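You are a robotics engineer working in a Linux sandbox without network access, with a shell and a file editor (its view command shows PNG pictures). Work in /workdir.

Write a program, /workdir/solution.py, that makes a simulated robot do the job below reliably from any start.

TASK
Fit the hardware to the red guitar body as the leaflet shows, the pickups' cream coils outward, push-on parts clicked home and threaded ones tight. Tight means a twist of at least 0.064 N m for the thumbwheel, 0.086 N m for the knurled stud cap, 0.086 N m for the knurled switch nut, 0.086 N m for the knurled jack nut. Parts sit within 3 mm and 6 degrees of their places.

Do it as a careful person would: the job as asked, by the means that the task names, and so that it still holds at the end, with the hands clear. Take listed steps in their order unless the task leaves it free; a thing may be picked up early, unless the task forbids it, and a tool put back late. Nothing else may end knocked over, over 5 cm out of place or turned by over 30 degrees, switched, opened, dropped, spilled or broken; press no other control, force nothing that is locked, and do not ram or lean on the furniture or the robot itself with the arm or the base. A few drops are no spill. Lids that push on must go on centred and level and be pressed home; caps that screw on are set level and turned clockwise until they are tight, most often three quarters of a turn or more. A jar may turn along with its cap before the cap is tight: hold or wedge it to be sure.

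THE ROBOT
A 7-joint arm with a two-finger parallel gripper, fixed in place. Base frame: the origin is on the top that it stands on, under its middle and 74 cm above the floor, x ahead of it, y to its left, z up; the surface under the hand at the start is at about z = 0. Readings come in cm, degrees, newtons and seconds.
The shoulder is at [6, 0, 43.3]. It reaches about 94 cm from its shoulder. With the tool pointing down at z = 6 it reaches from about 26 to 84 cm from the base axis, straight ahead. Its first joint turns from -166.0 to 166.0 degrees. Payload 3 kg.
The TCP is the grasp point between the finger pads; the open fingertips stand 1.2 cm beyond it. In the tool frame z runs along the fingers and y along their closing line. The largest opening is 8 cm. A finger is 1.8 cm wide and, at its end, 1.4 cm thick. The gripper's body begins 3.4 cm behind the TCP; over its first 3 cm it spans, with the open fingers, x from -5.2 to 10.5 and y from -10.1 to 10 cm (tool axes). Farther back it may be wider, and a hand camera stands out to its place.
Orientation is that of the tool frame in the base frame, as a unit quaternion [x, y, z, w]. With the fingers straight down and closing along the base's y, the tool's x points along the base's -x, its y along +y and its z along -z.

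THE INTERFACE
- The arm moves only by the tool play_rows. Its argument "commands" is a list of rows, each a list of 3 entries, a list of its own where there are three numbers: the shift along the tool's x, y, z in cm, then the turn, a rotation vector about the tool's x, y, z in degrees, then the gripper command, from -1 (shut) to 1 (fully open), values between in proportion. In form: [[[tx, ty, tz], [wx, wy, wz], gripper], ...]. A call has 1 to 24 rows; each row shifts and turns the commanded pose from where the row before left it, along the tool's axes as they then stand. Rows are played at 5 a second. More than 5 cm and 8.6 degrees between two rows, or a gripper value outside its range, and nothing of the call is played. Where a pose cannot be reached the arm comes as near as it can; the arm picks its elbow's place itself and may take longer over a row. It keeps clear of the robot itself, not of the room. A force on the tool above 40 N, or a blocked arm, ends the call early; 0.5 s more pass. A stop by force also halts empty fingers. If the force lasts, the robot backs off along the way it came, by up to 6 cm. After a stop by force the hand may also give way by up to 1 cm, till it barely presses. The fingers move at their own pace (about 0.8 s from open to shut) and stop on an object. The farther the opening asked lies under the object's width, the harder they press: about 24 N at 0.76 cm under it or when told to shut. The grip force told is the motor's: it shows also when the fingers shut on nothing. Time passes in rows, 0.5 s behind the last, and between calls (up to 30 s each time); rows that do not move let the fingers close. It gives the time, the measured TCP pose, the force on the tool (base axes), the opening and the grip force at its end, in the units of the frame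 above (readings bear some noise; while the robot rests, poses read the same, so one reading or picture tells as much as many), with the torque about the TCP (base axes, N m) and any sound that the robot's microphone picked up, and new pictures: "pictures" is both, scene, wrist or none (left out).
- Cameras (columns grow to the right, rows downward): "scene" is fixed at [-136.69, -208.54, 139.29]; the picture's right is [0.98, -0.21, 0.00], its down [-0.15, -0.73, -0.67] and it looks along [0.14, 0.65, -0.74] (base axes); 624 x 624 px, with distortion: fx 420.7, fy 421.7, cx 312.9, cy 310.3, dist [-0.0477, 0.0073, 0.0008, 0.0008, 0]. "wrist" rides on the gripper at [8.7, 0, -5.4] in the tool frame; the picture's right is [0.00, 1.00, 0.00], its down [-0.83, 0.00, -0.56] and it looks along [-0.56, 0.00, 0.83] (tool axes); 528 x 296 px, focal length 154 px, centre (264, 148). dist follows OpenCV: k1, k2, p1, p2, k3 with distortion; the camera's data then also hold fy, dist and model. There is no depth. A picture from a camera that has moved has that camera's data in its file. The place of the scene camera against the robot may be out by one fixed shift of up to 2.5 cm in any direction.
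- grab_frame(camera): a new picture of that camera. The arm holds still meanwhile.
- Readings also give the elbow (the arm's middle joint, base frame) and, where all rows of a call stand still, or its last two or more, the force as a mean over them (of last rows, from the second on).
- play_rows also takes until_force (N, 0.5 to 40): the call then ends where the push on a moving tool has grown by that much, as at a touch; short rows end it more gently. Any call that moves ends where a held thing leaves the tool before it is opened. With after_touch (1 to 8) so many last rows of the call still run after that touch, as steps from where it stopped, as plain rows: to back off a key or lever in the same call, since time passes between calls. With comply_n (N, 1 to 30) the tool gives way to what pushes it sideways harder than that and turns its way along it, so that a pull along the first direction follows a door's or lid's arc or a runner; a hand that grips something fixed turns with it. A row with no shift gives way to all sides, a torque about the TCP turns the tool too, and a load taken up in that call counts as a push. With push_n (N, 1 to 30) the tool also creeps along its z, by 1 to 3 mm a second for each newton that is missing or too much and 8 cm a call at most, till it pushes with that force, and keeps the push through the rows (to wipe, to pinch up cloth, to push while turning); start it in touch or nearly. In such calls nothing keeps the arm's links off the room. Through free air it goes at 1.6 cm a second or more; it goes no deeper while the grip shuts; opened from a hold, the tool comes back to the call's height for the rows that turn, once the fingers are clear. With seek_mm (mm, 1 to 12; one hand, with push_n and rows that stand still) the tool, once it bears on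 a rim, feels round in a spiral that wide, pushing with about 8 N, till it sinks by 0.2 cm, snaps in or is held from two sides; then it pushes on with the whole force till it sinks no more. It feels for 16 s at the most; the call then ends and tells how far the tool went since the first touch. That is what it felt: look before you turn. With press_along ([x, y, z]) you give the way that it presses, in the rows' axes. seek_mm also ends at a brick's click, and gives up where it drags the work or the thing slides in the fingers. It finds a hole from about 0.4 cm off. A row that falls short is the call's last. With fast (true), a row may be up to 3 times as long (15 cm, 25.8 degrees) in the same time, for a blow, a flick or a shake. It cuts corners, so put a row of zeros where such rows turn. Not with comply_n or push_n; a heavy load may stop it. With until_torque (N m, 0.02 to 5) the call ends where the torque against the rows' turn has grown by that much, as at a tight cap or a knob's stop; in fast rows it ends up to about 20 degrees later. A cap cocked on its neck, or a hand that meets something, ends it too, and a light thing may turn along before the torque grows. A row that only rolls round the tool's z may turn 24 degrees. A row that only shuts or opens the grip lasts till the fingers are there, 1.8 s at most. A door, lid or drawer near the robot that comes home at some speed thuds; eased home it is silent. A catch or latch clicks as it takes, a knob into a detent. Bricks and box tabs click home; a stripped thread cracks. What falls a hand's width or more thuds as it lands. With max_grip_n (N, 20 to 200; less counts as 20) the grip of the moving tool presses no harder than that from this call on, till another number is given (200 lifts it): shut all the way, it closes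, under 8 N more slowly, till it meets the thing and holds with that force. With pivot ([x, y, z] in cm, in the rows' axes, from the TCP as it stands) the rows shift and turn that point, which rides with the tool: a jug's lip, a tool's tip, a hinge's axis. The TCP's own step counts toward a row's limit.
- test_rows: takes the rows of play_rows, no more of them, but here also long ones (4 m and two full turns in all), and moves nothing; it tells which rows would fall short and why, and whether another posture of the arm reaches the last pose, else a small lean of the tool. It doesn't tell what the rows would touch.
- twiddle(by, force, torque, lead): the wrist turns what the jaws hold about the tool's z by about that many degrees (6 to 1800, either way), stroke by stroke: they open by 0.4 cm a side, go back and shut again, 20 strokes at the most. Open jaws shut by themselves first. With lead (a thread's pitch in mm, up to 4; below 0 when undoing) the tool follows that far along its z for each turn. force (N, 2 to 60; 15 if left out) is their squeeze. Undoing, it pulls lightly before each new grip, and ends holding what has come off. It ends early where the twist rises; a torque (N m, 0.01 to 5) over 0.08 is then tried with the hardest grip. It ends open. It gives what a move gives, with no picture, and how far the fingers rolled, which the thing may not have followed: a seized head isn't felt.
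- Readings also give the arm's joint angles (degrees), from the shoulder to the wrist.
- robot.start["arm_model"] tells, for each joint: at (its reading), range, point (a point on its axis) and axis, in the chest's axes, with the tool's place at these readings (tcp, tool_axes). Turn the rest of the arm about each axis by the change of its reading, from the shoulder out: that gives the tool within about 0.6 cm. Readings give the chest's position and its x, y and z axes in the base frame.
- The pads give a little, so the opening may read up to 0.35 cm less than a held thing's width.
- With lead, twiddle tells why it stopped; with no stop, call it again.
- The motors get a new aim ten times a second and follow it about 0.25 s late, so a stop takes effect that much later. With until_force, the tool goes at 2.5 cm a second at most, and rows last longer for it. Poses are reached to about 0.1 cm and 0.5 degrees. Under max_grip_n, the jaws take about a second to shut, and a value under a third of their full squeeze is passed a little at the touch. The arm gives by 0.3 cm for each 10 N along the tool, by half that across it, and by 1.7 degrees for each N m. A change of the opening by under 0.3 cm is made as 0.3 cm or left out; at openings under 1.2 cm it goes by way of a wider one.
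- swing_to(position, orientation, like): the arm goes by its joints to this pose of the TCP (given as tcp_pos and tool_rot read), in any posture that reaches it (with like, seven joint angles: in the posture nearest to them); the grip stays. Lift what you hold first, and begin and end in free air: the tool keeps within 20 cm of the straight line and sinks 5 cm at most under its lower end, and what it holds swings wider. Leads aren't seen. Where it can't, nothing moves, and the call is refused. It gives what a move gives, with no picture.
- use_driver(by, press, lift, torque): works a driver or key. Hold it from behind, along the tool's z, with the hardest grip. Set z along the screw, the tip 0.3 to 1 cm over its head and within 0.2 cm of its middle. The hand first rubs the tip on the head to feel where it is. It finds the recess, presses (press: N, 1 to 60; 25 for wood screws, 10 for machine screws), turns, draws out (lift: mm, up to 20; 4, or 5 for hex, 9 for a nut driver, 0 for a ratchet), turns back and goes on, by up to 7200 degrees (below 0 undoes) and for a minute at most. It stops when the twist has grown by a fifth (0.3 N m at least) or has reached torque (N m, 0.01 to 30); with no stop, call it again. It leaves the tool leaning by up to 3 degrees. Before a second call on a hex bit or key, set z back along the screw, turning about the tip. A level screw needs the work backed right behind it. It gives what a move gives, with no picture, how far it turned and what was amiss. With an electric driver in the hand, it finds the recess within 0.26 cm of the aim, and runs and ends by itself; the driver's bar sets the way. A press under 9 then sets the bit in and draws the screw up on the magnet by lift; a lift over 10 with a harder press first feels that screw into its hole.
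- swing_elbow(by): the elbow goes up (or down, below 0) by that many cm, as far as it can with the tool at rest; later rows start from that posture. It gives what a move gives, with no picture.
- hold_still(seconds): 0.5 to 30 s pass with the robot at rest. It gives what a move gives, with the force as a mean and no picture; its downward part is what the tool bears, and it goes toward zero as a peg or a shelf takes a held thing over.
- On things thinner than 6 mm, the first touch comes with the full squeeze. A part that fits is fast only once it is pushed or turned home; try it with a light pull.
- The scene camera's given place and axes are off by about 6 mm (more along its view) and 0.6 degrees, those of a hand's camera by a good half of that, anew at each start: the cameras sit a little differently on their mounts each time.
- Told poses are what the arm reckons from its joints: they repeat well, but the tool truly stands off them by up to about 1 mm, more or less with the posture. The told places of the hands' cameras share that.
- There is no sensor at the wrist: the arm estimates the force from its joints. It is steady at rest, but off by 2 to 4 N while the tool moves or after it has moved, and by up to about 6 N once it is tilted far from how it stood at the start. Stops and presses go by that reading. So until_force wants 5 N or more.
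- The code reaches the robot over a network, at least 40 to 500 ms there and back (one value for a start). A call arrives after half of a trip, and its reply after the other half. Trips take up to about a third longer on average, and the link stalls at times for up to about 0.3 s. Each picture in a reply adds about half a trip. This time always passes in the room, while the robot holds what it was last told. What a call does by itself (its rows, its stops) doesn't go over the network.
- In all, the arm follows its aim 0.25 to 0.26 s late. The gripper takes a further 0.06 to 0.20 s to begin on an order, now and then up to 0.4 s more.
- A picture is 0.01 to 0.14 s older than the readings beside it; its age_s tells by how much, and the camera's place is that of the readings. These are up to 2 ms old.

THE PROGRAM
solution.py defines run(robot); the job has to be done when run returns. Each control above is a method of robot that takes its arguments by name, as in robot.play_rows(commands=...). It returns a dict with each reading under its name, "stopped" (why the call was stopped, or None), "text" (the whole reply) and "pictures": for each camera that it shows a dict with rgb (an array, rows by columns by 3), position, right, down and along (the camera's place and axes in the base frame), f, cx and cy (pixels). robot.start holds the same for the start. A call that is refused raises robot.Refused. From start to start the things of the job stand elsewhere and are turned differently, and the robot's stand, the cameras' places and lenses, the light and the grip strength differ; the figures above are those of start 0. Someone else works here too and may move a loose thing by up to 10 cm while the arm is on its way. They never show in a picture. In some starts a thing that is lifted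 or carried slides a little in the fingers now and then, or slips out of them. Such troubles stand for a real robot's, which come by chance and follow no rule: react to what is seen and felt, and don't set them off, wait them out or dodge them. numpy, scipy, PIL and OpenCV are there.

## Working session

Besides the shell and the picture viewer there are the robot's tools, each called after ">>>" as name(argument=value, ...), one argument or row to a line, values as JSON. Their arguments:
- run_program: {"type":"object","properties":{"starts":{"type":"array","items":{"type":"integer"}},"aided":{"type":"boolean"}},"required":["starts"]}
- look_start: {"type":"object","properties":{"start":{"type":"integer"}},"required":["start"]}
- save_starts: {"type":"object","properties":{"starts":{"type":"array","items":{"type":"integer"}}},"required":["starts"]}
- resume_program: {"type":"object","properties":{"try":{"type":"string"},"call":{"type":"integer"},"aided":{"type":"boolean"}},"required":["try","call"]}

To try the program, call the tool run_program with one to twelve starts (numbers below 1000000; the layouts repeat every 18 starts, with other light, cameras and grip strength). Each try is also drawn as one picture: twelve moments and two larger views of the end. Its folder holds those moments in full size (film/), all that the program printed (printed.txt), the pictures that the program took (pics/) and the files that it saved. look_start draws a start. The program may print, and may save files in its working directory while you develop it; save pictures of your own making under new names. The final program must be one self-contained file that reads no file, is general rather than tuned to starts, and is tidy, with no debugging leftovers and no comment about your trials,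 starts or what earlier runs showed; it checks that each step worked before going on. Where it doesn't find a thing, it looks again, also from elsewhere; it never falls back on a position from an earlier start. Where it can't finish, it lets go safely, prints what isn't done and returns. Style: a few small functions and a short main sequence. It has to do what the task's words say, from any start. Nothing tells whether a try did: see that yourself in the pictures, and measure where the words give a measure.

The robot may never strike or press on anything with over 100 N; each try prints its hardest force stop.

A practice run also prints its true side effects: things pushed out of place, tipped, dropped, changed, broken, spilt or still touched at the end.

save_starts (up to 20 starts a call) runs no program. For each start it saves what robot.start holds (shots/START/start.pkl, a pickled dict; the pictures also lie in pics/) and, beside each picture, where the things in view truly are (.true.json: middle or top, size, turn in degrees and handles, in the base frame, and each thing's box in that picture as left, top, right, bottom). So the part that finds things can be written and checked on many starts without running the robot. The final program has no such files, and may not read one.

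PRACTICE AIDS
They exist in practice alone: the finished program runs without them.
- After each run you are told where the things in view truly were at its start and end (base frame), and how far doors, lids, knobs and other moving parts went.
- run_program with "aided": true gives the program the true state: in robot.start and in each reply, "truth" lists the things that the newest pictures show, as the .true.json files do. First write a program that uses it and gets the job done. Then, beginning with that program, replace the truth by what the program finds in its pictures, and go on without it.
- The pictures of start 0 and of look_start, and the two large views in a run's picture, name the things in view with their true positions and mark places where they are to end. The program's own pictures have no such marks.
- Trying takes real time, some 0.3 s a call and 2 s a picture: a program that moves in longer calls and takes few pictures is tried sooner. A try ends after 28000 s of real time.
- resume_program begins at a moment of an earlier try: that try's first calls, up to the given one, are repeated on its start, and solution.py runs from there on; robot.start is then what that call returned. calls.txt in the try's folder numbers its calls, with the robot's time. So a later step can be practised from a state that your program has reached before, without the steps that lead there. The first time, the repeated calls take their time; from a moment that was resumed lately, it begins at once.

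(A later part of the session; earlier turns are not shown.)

>>> run_program(
  starts=[111,112,113,114,115,116],
)

```text
start 111: the program ran to its end; ended at 2105 s after 1085 calls; force stops 0; side effects: none; picture: runs/054_start111/film.png
truly, at the start (base frame, cm): guitar body middle [29.8, -0.1, 3.2], turned -93.0 degrees; pickup middle [-1.7, -28.6, 1.2], turned 41.0 degrees; pickup middle [23.5, -36.2, 1.2], turned 91.0 degrees; saddle bridge middle [25.6, 26.8, 0.7], turned -6.0 degrees; control plate middle [50.5, 37.0, 1.8], turned -91.0 degrees; switch disc middle [44.6, 40.7, 1.8], turned -91.0 degrees; jack plate middle [44.4, 32.7, 1.8], turned -91.0 degrees; pickup ring middle [37.6, -33.5, 2.1], turned 0.0 degrees; pickup ring middle [43.5, -33.5, 2.1], turned 0.0 degrees; thumbwheel middle [39.0, 37.3, 1.9], turned -91.0 degrees; knurled switch nut middle [31.8, -29.5, 2.0], turned -90.0 degrees; knurled jack nut middle [38.9, 32.3, 2.0], turned -91.0 degrees; leaflet middle [59.3, -9.5, 13.3], turned -88.0 degrees; parts board middle [38.0, -33.5, 1.1], turned -90.0 degrees
truly, at the end (base frame, cm): guitar body middle [28.1, 3.2, 3.2], turned -115.0 degrees; pickup middle [24.4, -4.5, 4.1], turned -116.0 degrees; pickup middle [28.7, 4.7, 4.1], turned 66.0 degrees; tailpiece middle [32.6, 12.8, 5.3], turned 155.0 degrees; saddle bridge middle [30.6, 8.7, 5.8], turned -25.0 degrees; control plate middle [22.1, 15.8, 4.3], turned 73.0 degrees; switch disc middle [30.7, -14.7, 4.3], turned 95.0 degrees; jack plate middle [41.3, 15.6, 4.3], turned 155.0 degrees; pickup ring middle [24.4, -4.6, 4.6], turned 64.0 degrees; pickup ring middle [28.8, 4.7, 4.6], turned 66.0 degrees; thumbwheel middle [34.0, 7.1, 4.9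], turned -42.0 degrees; knurled stud cap middle [28.9, 14.6, 6.0], turned -47.0 degrees; thumbwheel middle [27.3, 10.2, 4.9], turned -27.0 degrees; knurled stud cap middle [36.3, 11.1, 6.0], turned -75.0 degrees; volume knob middle [20.3, 10.0, 5.3], turned 65.0 degrees; tone knob middle [23.8, 21.5, 5.3], turned -35.0 degrees
All the hardware is fitted.

start 112: the program ran to its end; ended at 2130 s after 1085 calls; force stops 1, the hardest at 40 N; side effects: none; picture: runs/054_start112/film.png
truly, at the start (base frame, cm): guitar body middle [30.1, 7.3, 3.2], turned -85.0 degrees; pickup middle [6.6, -36.0, 1.2], turned -71.0 degrees; pickup middle [31.8, -47.6, 1.2], turned -179.0 degrees; control plate middle [47.2, 40.3, 1.8], turned -103.0 degrees; switch disc middle [42.1, 45.1, 1.8], turned -103.0 degrees; jack plate middle [40.3, 37.3, 1.8], turned -103.0 degrees; pickup ring middle [38.0, -32.1, 2.1], turned 19.0 degrees; pickup ring middle [43.6, -30.1, 2.1], turned 19.0 degrees; thumbwheel middle [37.1, 47.8, 1.9], turned -103.0 degrees; thumbwheel middle [36.0, 43.0, 1.9], turned -103.0 degrees; knurled jack nut middle [34.8, 38.1, 2.0], turned -103.0 degrees; parts board middle [41.8, 41.6, 1.1], turned -103.0 degrees; leaflet middle [60.6, 4.3, 13.3], turned -92.0 degrees
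truly, at the end (base frame, cm): guitar body middle [30.0, 8.3, 3.2], turned -99.0 degrees; pickup middle [28.7, -0.1, 4.1], turned -99.0 degrees; pickup middle [30.3, 9.9, 4.1], turned 82.0 degrees; tailpiece middle [31.6, 18.8, 5.3], turned 171.0 degrees; saddle bridge middle [30.9, 14.3, 5.8], turned 171.0 degrees; control plate middle [20.6, 18.6, 4.3], turned 89.0 degrees; switch disc middle [37.6, -8.0, 4.3], turned 97.0 degrees; jack plate middle [39.1, 23.9, 4.3], turned -99.0 degrees; pickup ring middle [28.7, -0.2, 4.6], turned 81.0 degrees; pickup ring middle [30.2, 9.9, 4.6], turned 81.0 degrees; thumbwheel middle [34.6, 13.7, 4.9], turned -53.0 degrees; knurled stud cap middle [35.6, 18.2, 6.0], turned -144.0 degrees; knurled stud cap middle [27.5, 19.4, 6.0], turned -31.0 degrees; volume knob middle [20.7, 20.6, 5.3], turned -48.0 degrees; tone knob middle [20.6, 16.6, 5.3], turned 31.0 degrees; volume knob middle [20.6, 12.6, 5.3], turned 87.0 degrees
All the hardware is fitted.

start 113: the program ran to its end; ended at 2395 s after 1233 calls; force stops 1, the hardest at 40 N; side effects: none; picture: runs/054_start113/film.png
truly, at the start (base frame, cm): guitar body middle [30.1, 2.3, 3.2], turned -87.0 degrees; pickup middle [57.6, -35.3, 1.2], turned 57.0 degrees; pickup middle [22.7, -35.4, 1.2], turned 136.0 degrees; control plate middle [45.7, 40.0, 1.8], turned -91.0 degrees; switch disc middle [39.7, 43.6, 1.8], turned -91.0 degrees; jack plate middle [39.6, 35.6, 1.8], turned -91.0 degrees; pickup ring middle [37.8, -33.3, 2.1], turned 1.0 degrees; pickup ring middle [43.7, -33.2, 2.1], turned 1.0 degrees; thumbwheel middle [34.2, 45.2, 1.9], turned -91.0 degrees; thumbwheel middle [34.2, 40.2, 1.9], turned -91.0 degrees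; knurled switch nut middle [31.9, -29.4, 2.0], turned -89.0 degrees; knurled jack nut middle [34.1, 35.2, 2.0], turned -91.0 degrees; leaflet middle [59.7, -5.8, 13.3], turned -90.0 degrees
truly, at the end (base frame, cm): guitar body middle [29.0, 4.3, 3.2], turned -112.0 degrees; pickup middle [25.8, -3.6, 4.1], turned -112.0 degrees; pickup middle [29.6, 5.8, 4.1], turned 68.0 degrees; tailpiece middle [32.8, 14.2, 5.3], turned -22.0 degrees; saddle bridge middle [31.2, 9.9, 5.8], turned 158.0 degrees; control plate middle [22.2, 16.5, 4.3], turned -103.0 degrees; switch disc middle [32.7, -13.3, 4.3], turned 98.0 degrees; jack plate middle [41.3, 17.5, 4.3], turned -112.0 degrees; pickup ring middle [25.8, -3.7, 4.6], turned 68.0 degrees; pickup ring middle [29.6, 5.8, 4.6], turned 69.0 degrees; thumbwheel middle [34.6, 8.5, 4.9], turned -52.0 degrees; knurled stud cap middle [29.1, 15.7, 6.0], turned 171.0 degrees; knurled stud cap middle [36.7, 12.7, 6.0], turned -126.0 degrees; volume knob middle [20.8, 10.6, 5.3], turned 129.0 degrees; tone knob middle [23.6, 22.3, 5.3], turned -103.0 degrees; volume knob middle [22.7, 18.4, 5.3], turned -127.0 degrees
At the black knob: the robot refused a move (it found no way there; nothing moved).
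All the hardware is fitted.

start 114: the program ran to its end; ended at 3140 s after 1674 calls; force stops 1, the hardest at 40 N; side effects: none; picture: runs/054_start114/film.png
truly, at the start (base frame, cm): guitar body middle [32.3, -8.4, 3.2], turned -91.0 degrees; pickup middle [20.8, -36.4, 1.2], turned -92.0 degrees; pickup middle [22.3, -48.1, 1.2], turned -111.0 degrees; control plate middle [52.1, 25.6, 1.8], turned -90.0 degrees; switch disc middle [46.1, 29.1, 1.8], turned -90.0 degrees; jack plate middle [46.1, 21.1, 1.8], turned -90.0 degrees; pickup ring middle [43.4, -45.2, 2.1], turned 5.0 degrees; pickup ring middle [49.3, -44.7, 2.1], turned 5.0 degrees; thumbwheel middle [40.6, 25.6, 1.9], turned -90.0 degrees; tone knob middle [29.8, -48.4, 0.7], turned -143.0 degrees; knurled switch nut middle [37.2, -41.8, 2.0], turned -85.0 degrees; switch tip middle [41.2, -54.5, 0.5], turned -3.0 degrees; knurled jack nut middle [40.6, 20.6, 2.0], turned -90.0 degrees; parts board middle [43.8, -45.2, 1.1], turned -85.0 degrees; leaflet middle [60.6, -8.8, 13.3], turned -90.0 degrees
truly, at the end (base frame, cm): guitar body middle [30.5, -11.1, 3.2], turned -114.0 degrees; pickup middle [27.0, -19.0, 4.1], turned -114.0 degrees; pickup middle [31.2, -9.7, 4.1], turned 66.0 degrees; tailpiece middle [34.9, -1.5, 5.3], turned -25.0 degrees; saddle bridge middle [33.0, -5.7, 5.8], turned -24.0 degrees; control plate middle [24.4, 1.3, 4.3], turned -107.0 degrees; switch disc middle [33.4, -28.9, 4.3], turned -174.0 degrees; jack plate middle [43.5, 1.4, 4.3], turned 156.0 degrees; pickup ring middle [27.0, -19.0, 4.6], turned 66.0 degrees; pickup ring middle [31.2, -9.7, 4.6], turned -113.0 degrees; thumbwheel middle [36.4, -7.2, 4.9],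 turned 96.0 degrees; knurled stud cap middle [38.7, -3.2, 6.0], turned 6.0 degrees; thumbwheel middle [29.7, -4.2, 4.9], turned 92.0 degrees; knurled stud cap middle [31.2, 0.2, 6.0], turned 51.0 degrees; volume knob middle [22.7, -4.4, 5.3], turned -140.0 degrees; tone knob middle [26.1, 7.1, 5.3], turned 87.0 degrees
At the pickup ring: the pickup ring slipped out of the fingers.
At the pickup ring: the pickup ring slipped out of the fingers.
At the switch tip: the switch tip cannot be made out.
At the switch tip: something is in the way of the fingers.
At the cream knob: the cream knob slipped out of the fingers.
All the hardware is fitted.

start 115: the program ran to its end; ended at 2539 s after 1061 calls; force stops 1, the hardest at 40 N; side effects: none; picture: runs/054_start115/film.png
truly, at the start (base frame, cm): guitar body middle [37.7, -7.5, 3.2], turned -135.0 degrees; pickup middle [7.2, -46.9, 1.2], turned -155.0 degrees; pickup middle [-1.0, -24.0, 1.2], turned -127.0 degrees; tailpiece middle [49.9, 26.0, 0.7], turned 128.0 degrees; saddle bridge middle [63.5, 27.3, 0.7], turned -22.0 degrees; control plate middle [76.1, 1.4, 1.8], turned -157.0 degrees; switch disc middle [77.0, 8.3, 1.8], turned -157.0 degrees; jack plate middle [69.7, 5.2, 1.8], turned -157.0 degrees; pickup ring middle [24.5, -45.2, 2.1], turned -40.0 degrees; pickup ring middle [29.0, -49.0, 2.1], turned -40.0 degrees; knurled stud cap middle [66.0, 19.7, 0.6], turned 123.0 degrees; knurled stud cap middle [40.3, 28.2, 0.6], turned 109.0 degrees; knurled jack nut middle [67.0, 10.0, 2.0], turned -157.0 degrees; parts board middle [74.0, 6.5, 1.1], turned -157.0 degrees
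truly, at the end (base frame, cm): guitar body middle [37.5, -7.6, 3.2], turned -135.0 degrees; pickup middle [38.6, -6.4, 4.1], turned 45.0 degrees; pickup middle [31.4, -13.6, 4.1], turned -135.0 degrees; tailpiece middle [45.0, -0.1, 5.3], turned 134.0 degrees; saddle bridge middle [41.7, -3.3, 5.8], turned -45.0 degrees; control plate middle [36.1, 6.3, 4.3], turned 53.0 degrees; switch disc middle [34.0, -25.3, 4.3], turned 158.0 degrees; jack plate middle [54.1, -0.4, 4.3], turned -136.0 degrees; pickup ring middle [31.4, -13.7, 4.6], turned 45.0 degrees; pickup ring middle [38.6, -6.5, 4.6], turned 45.0 degrees; knurled stud cap middle [47.9, -3.0, 6.0], turned 75.0 degrees; thumbwheel middle [44.4, -6.0, 4.9], turned -172.0 degrees; knurled stud cap middle [42.1, 2.8, 6.0], turned 42.0 degrees; volume knob middle [32.5, 1.5, 5.3], turned -66.0 degrees; tone knob middle [34.9, 4.7, 5.3], turned -70.0 degrees; volume knob middle [37.3, 7.9, 5.3], turned -114.0 degrees
At the stud cap: the arm was stopped (the force on the tool passed its limit at 40 N (the readings are from after the stop); the commanded pose is now the measured one).
All the hardware is fitted.

start 116: the program ran to its end; ended at 2252 s after 1110 calls; force stops 0; side effects: none; picture: runs/054_start116/film.png
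truly, at the start (base frame, cm): guitar body middle [30.2, -15.2, 3.2], turned -137.0 degrees; pickup middle [5.8, -33.2, 1.2], turned -45.0 degrees; pickup middle [-5.0, -47.8, 1.2], turned -153.0 degrees; tailpiece middle [45.5, 15.0, 0.7], turned 83.0 degrees; saddle bridge middle [62.1, 24.1, 0.7], turned -73.0 degrees; control plate middle [62.9, 1.4, 1.8], turned -135.0 degrees; switch disc middle [61.2, 8.1, 1.8], turned -135.0 degrees; jack plate middle [55.5, 2.5, 1.8], turned -135.0 degrees; pickup ring middle [11.0, -45.2, 2.1], turned -47.0 degrees; pickup ring middle [15.0, -49.5, 2.1], turned -47.0 degrees; thumbwheel middle [58.3, 13.1, 1.9], turned -135.0 degrees; knurled stud cap middle [44.1, 22.6, 0.6], turned -19.0 degrees; thumbwheel middle [54.8, 9.5, 1.9], turned -135.0 degrees; knurled stud cap middle [71.1, -0.2, 0.6], turned -136.0 degrees; knurled jack nut middle [51.3, 6.0, 2.0], turned -135.0 degrees; parts board middle [59.0, 5.3, 1.1], turned -135.0 degrees
truly, at the end (base frame, cm): guitar body middle [30.0, -15.2, 3.2], turned -137.0 degrees; pickup middle [23.8, -21.1, 4.1], turned -137.0 degrees; pickup middle [31.2, -14.2, 4.1], turned 43.0 degrees; tailpiece middle [37.8, -7.9, 5.3], turned -47.0 degrees; saddle bridge middle [34.5, -11.1, 5.8], turned 133.0 degrees; control plate middle [29.2, -1.3, 4.3], turned 51.0 degrees; switch disc middle [25.8, -32.7, 4.3], turned 147.0 degrees; jack plate middle [46.8, -8.6, 4.3], turned -138.0 degrees; pickup ring middle [23.8, -21.1, 4.6], turned 42.0 degrees; pickup ring middle [31.2, -14.1, 4.6], turned 44.0 degrees; thumbwheel middle [37.0, -13.8, 4.9], turned 104.0 degrees; knurled stud cap middle [35.0, -5.0, 6.0], turned -173.0 degrees; thumbwheel middle [31.9, -8.4, 4.9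], turned 103.0 degrees; knurled stud cap middle [40.6, -11.0, 6.0], turned 161.0 degrees; volume knob middle [25.3, -6.0, 5.3], turned -42.0 degrees; tone knob middle [27.9, -2.9, 5.3], turned 14.0 degrees
All the hardware is fitted.
```

```bash
cd /workdir/dev; cat t62.py; timeout 60 python t62.py 053; cp /workdir/pics/a.png /workdir/pics/end053.png; timeout 60 python t62.py 054; cp /workdir/pics/a.png /workdir/pics/end054.png; cmp ../solution.py sol_054.py && echo same
```

```text
from P import *
import sys
ims=[]
for run in runs(sys.argv[1]):
    f=sorted(glob.glob(f'/workdir/runs/{run}/film.png'))[0];im=cv2.imread(f)[620:980,640:1280,::-1].copy();cv2.putText(im,run,(5,25),0,.8,(255,255,255),2);ims.append(im)
save('a',grid(ims,2))
same
```

View /workdir/pics/end054.png

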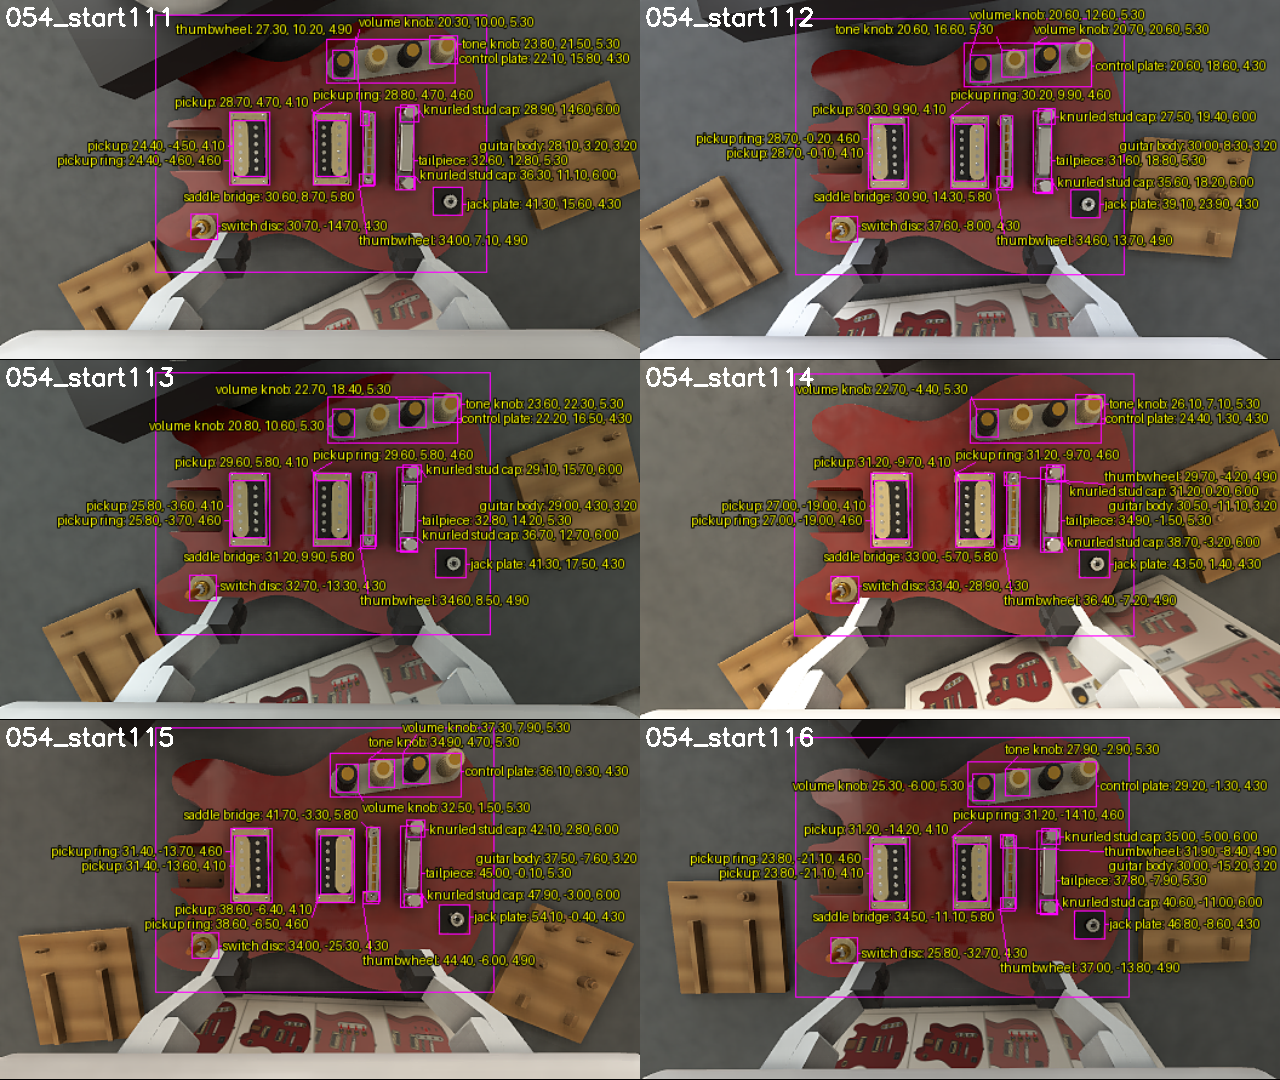

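View /workdir/pics/end053.png

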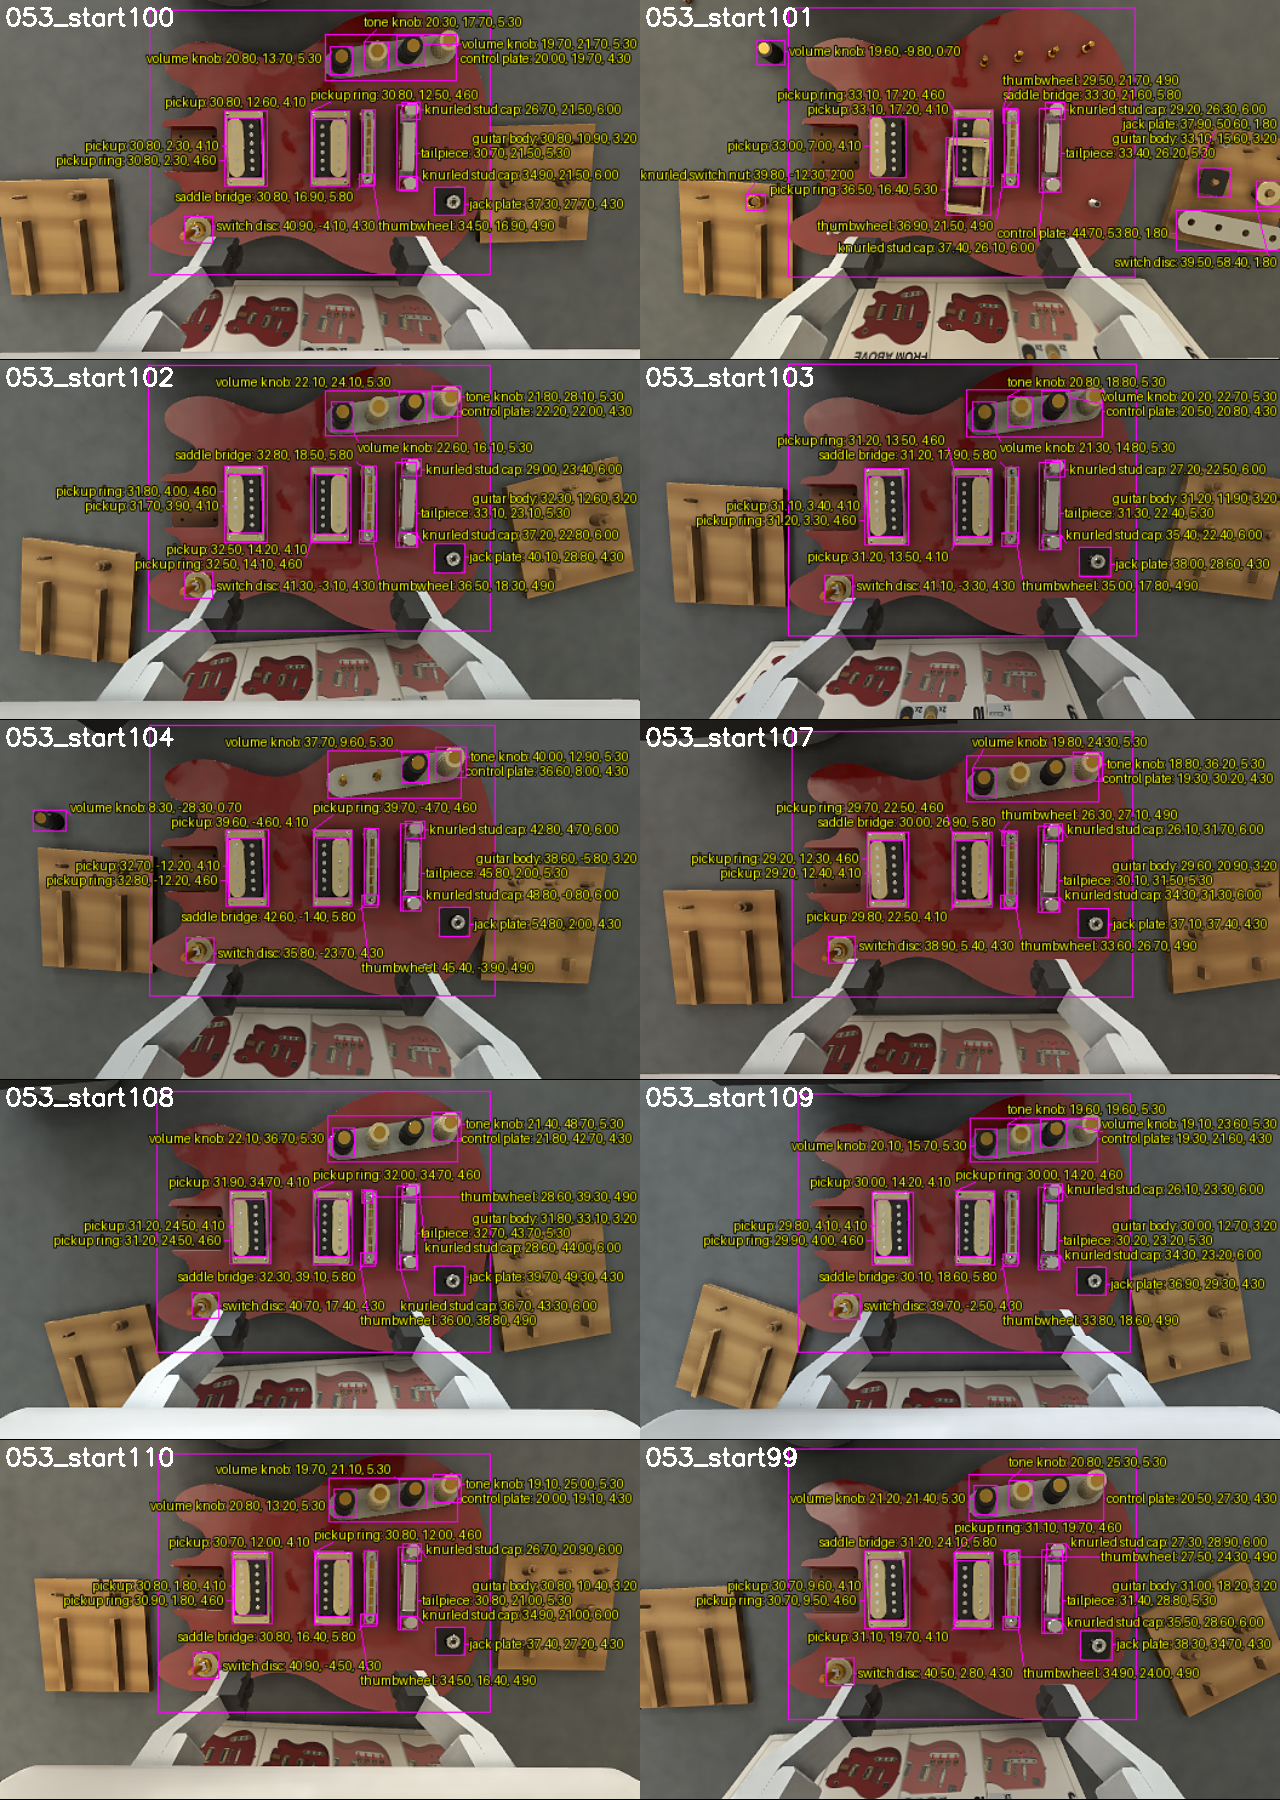

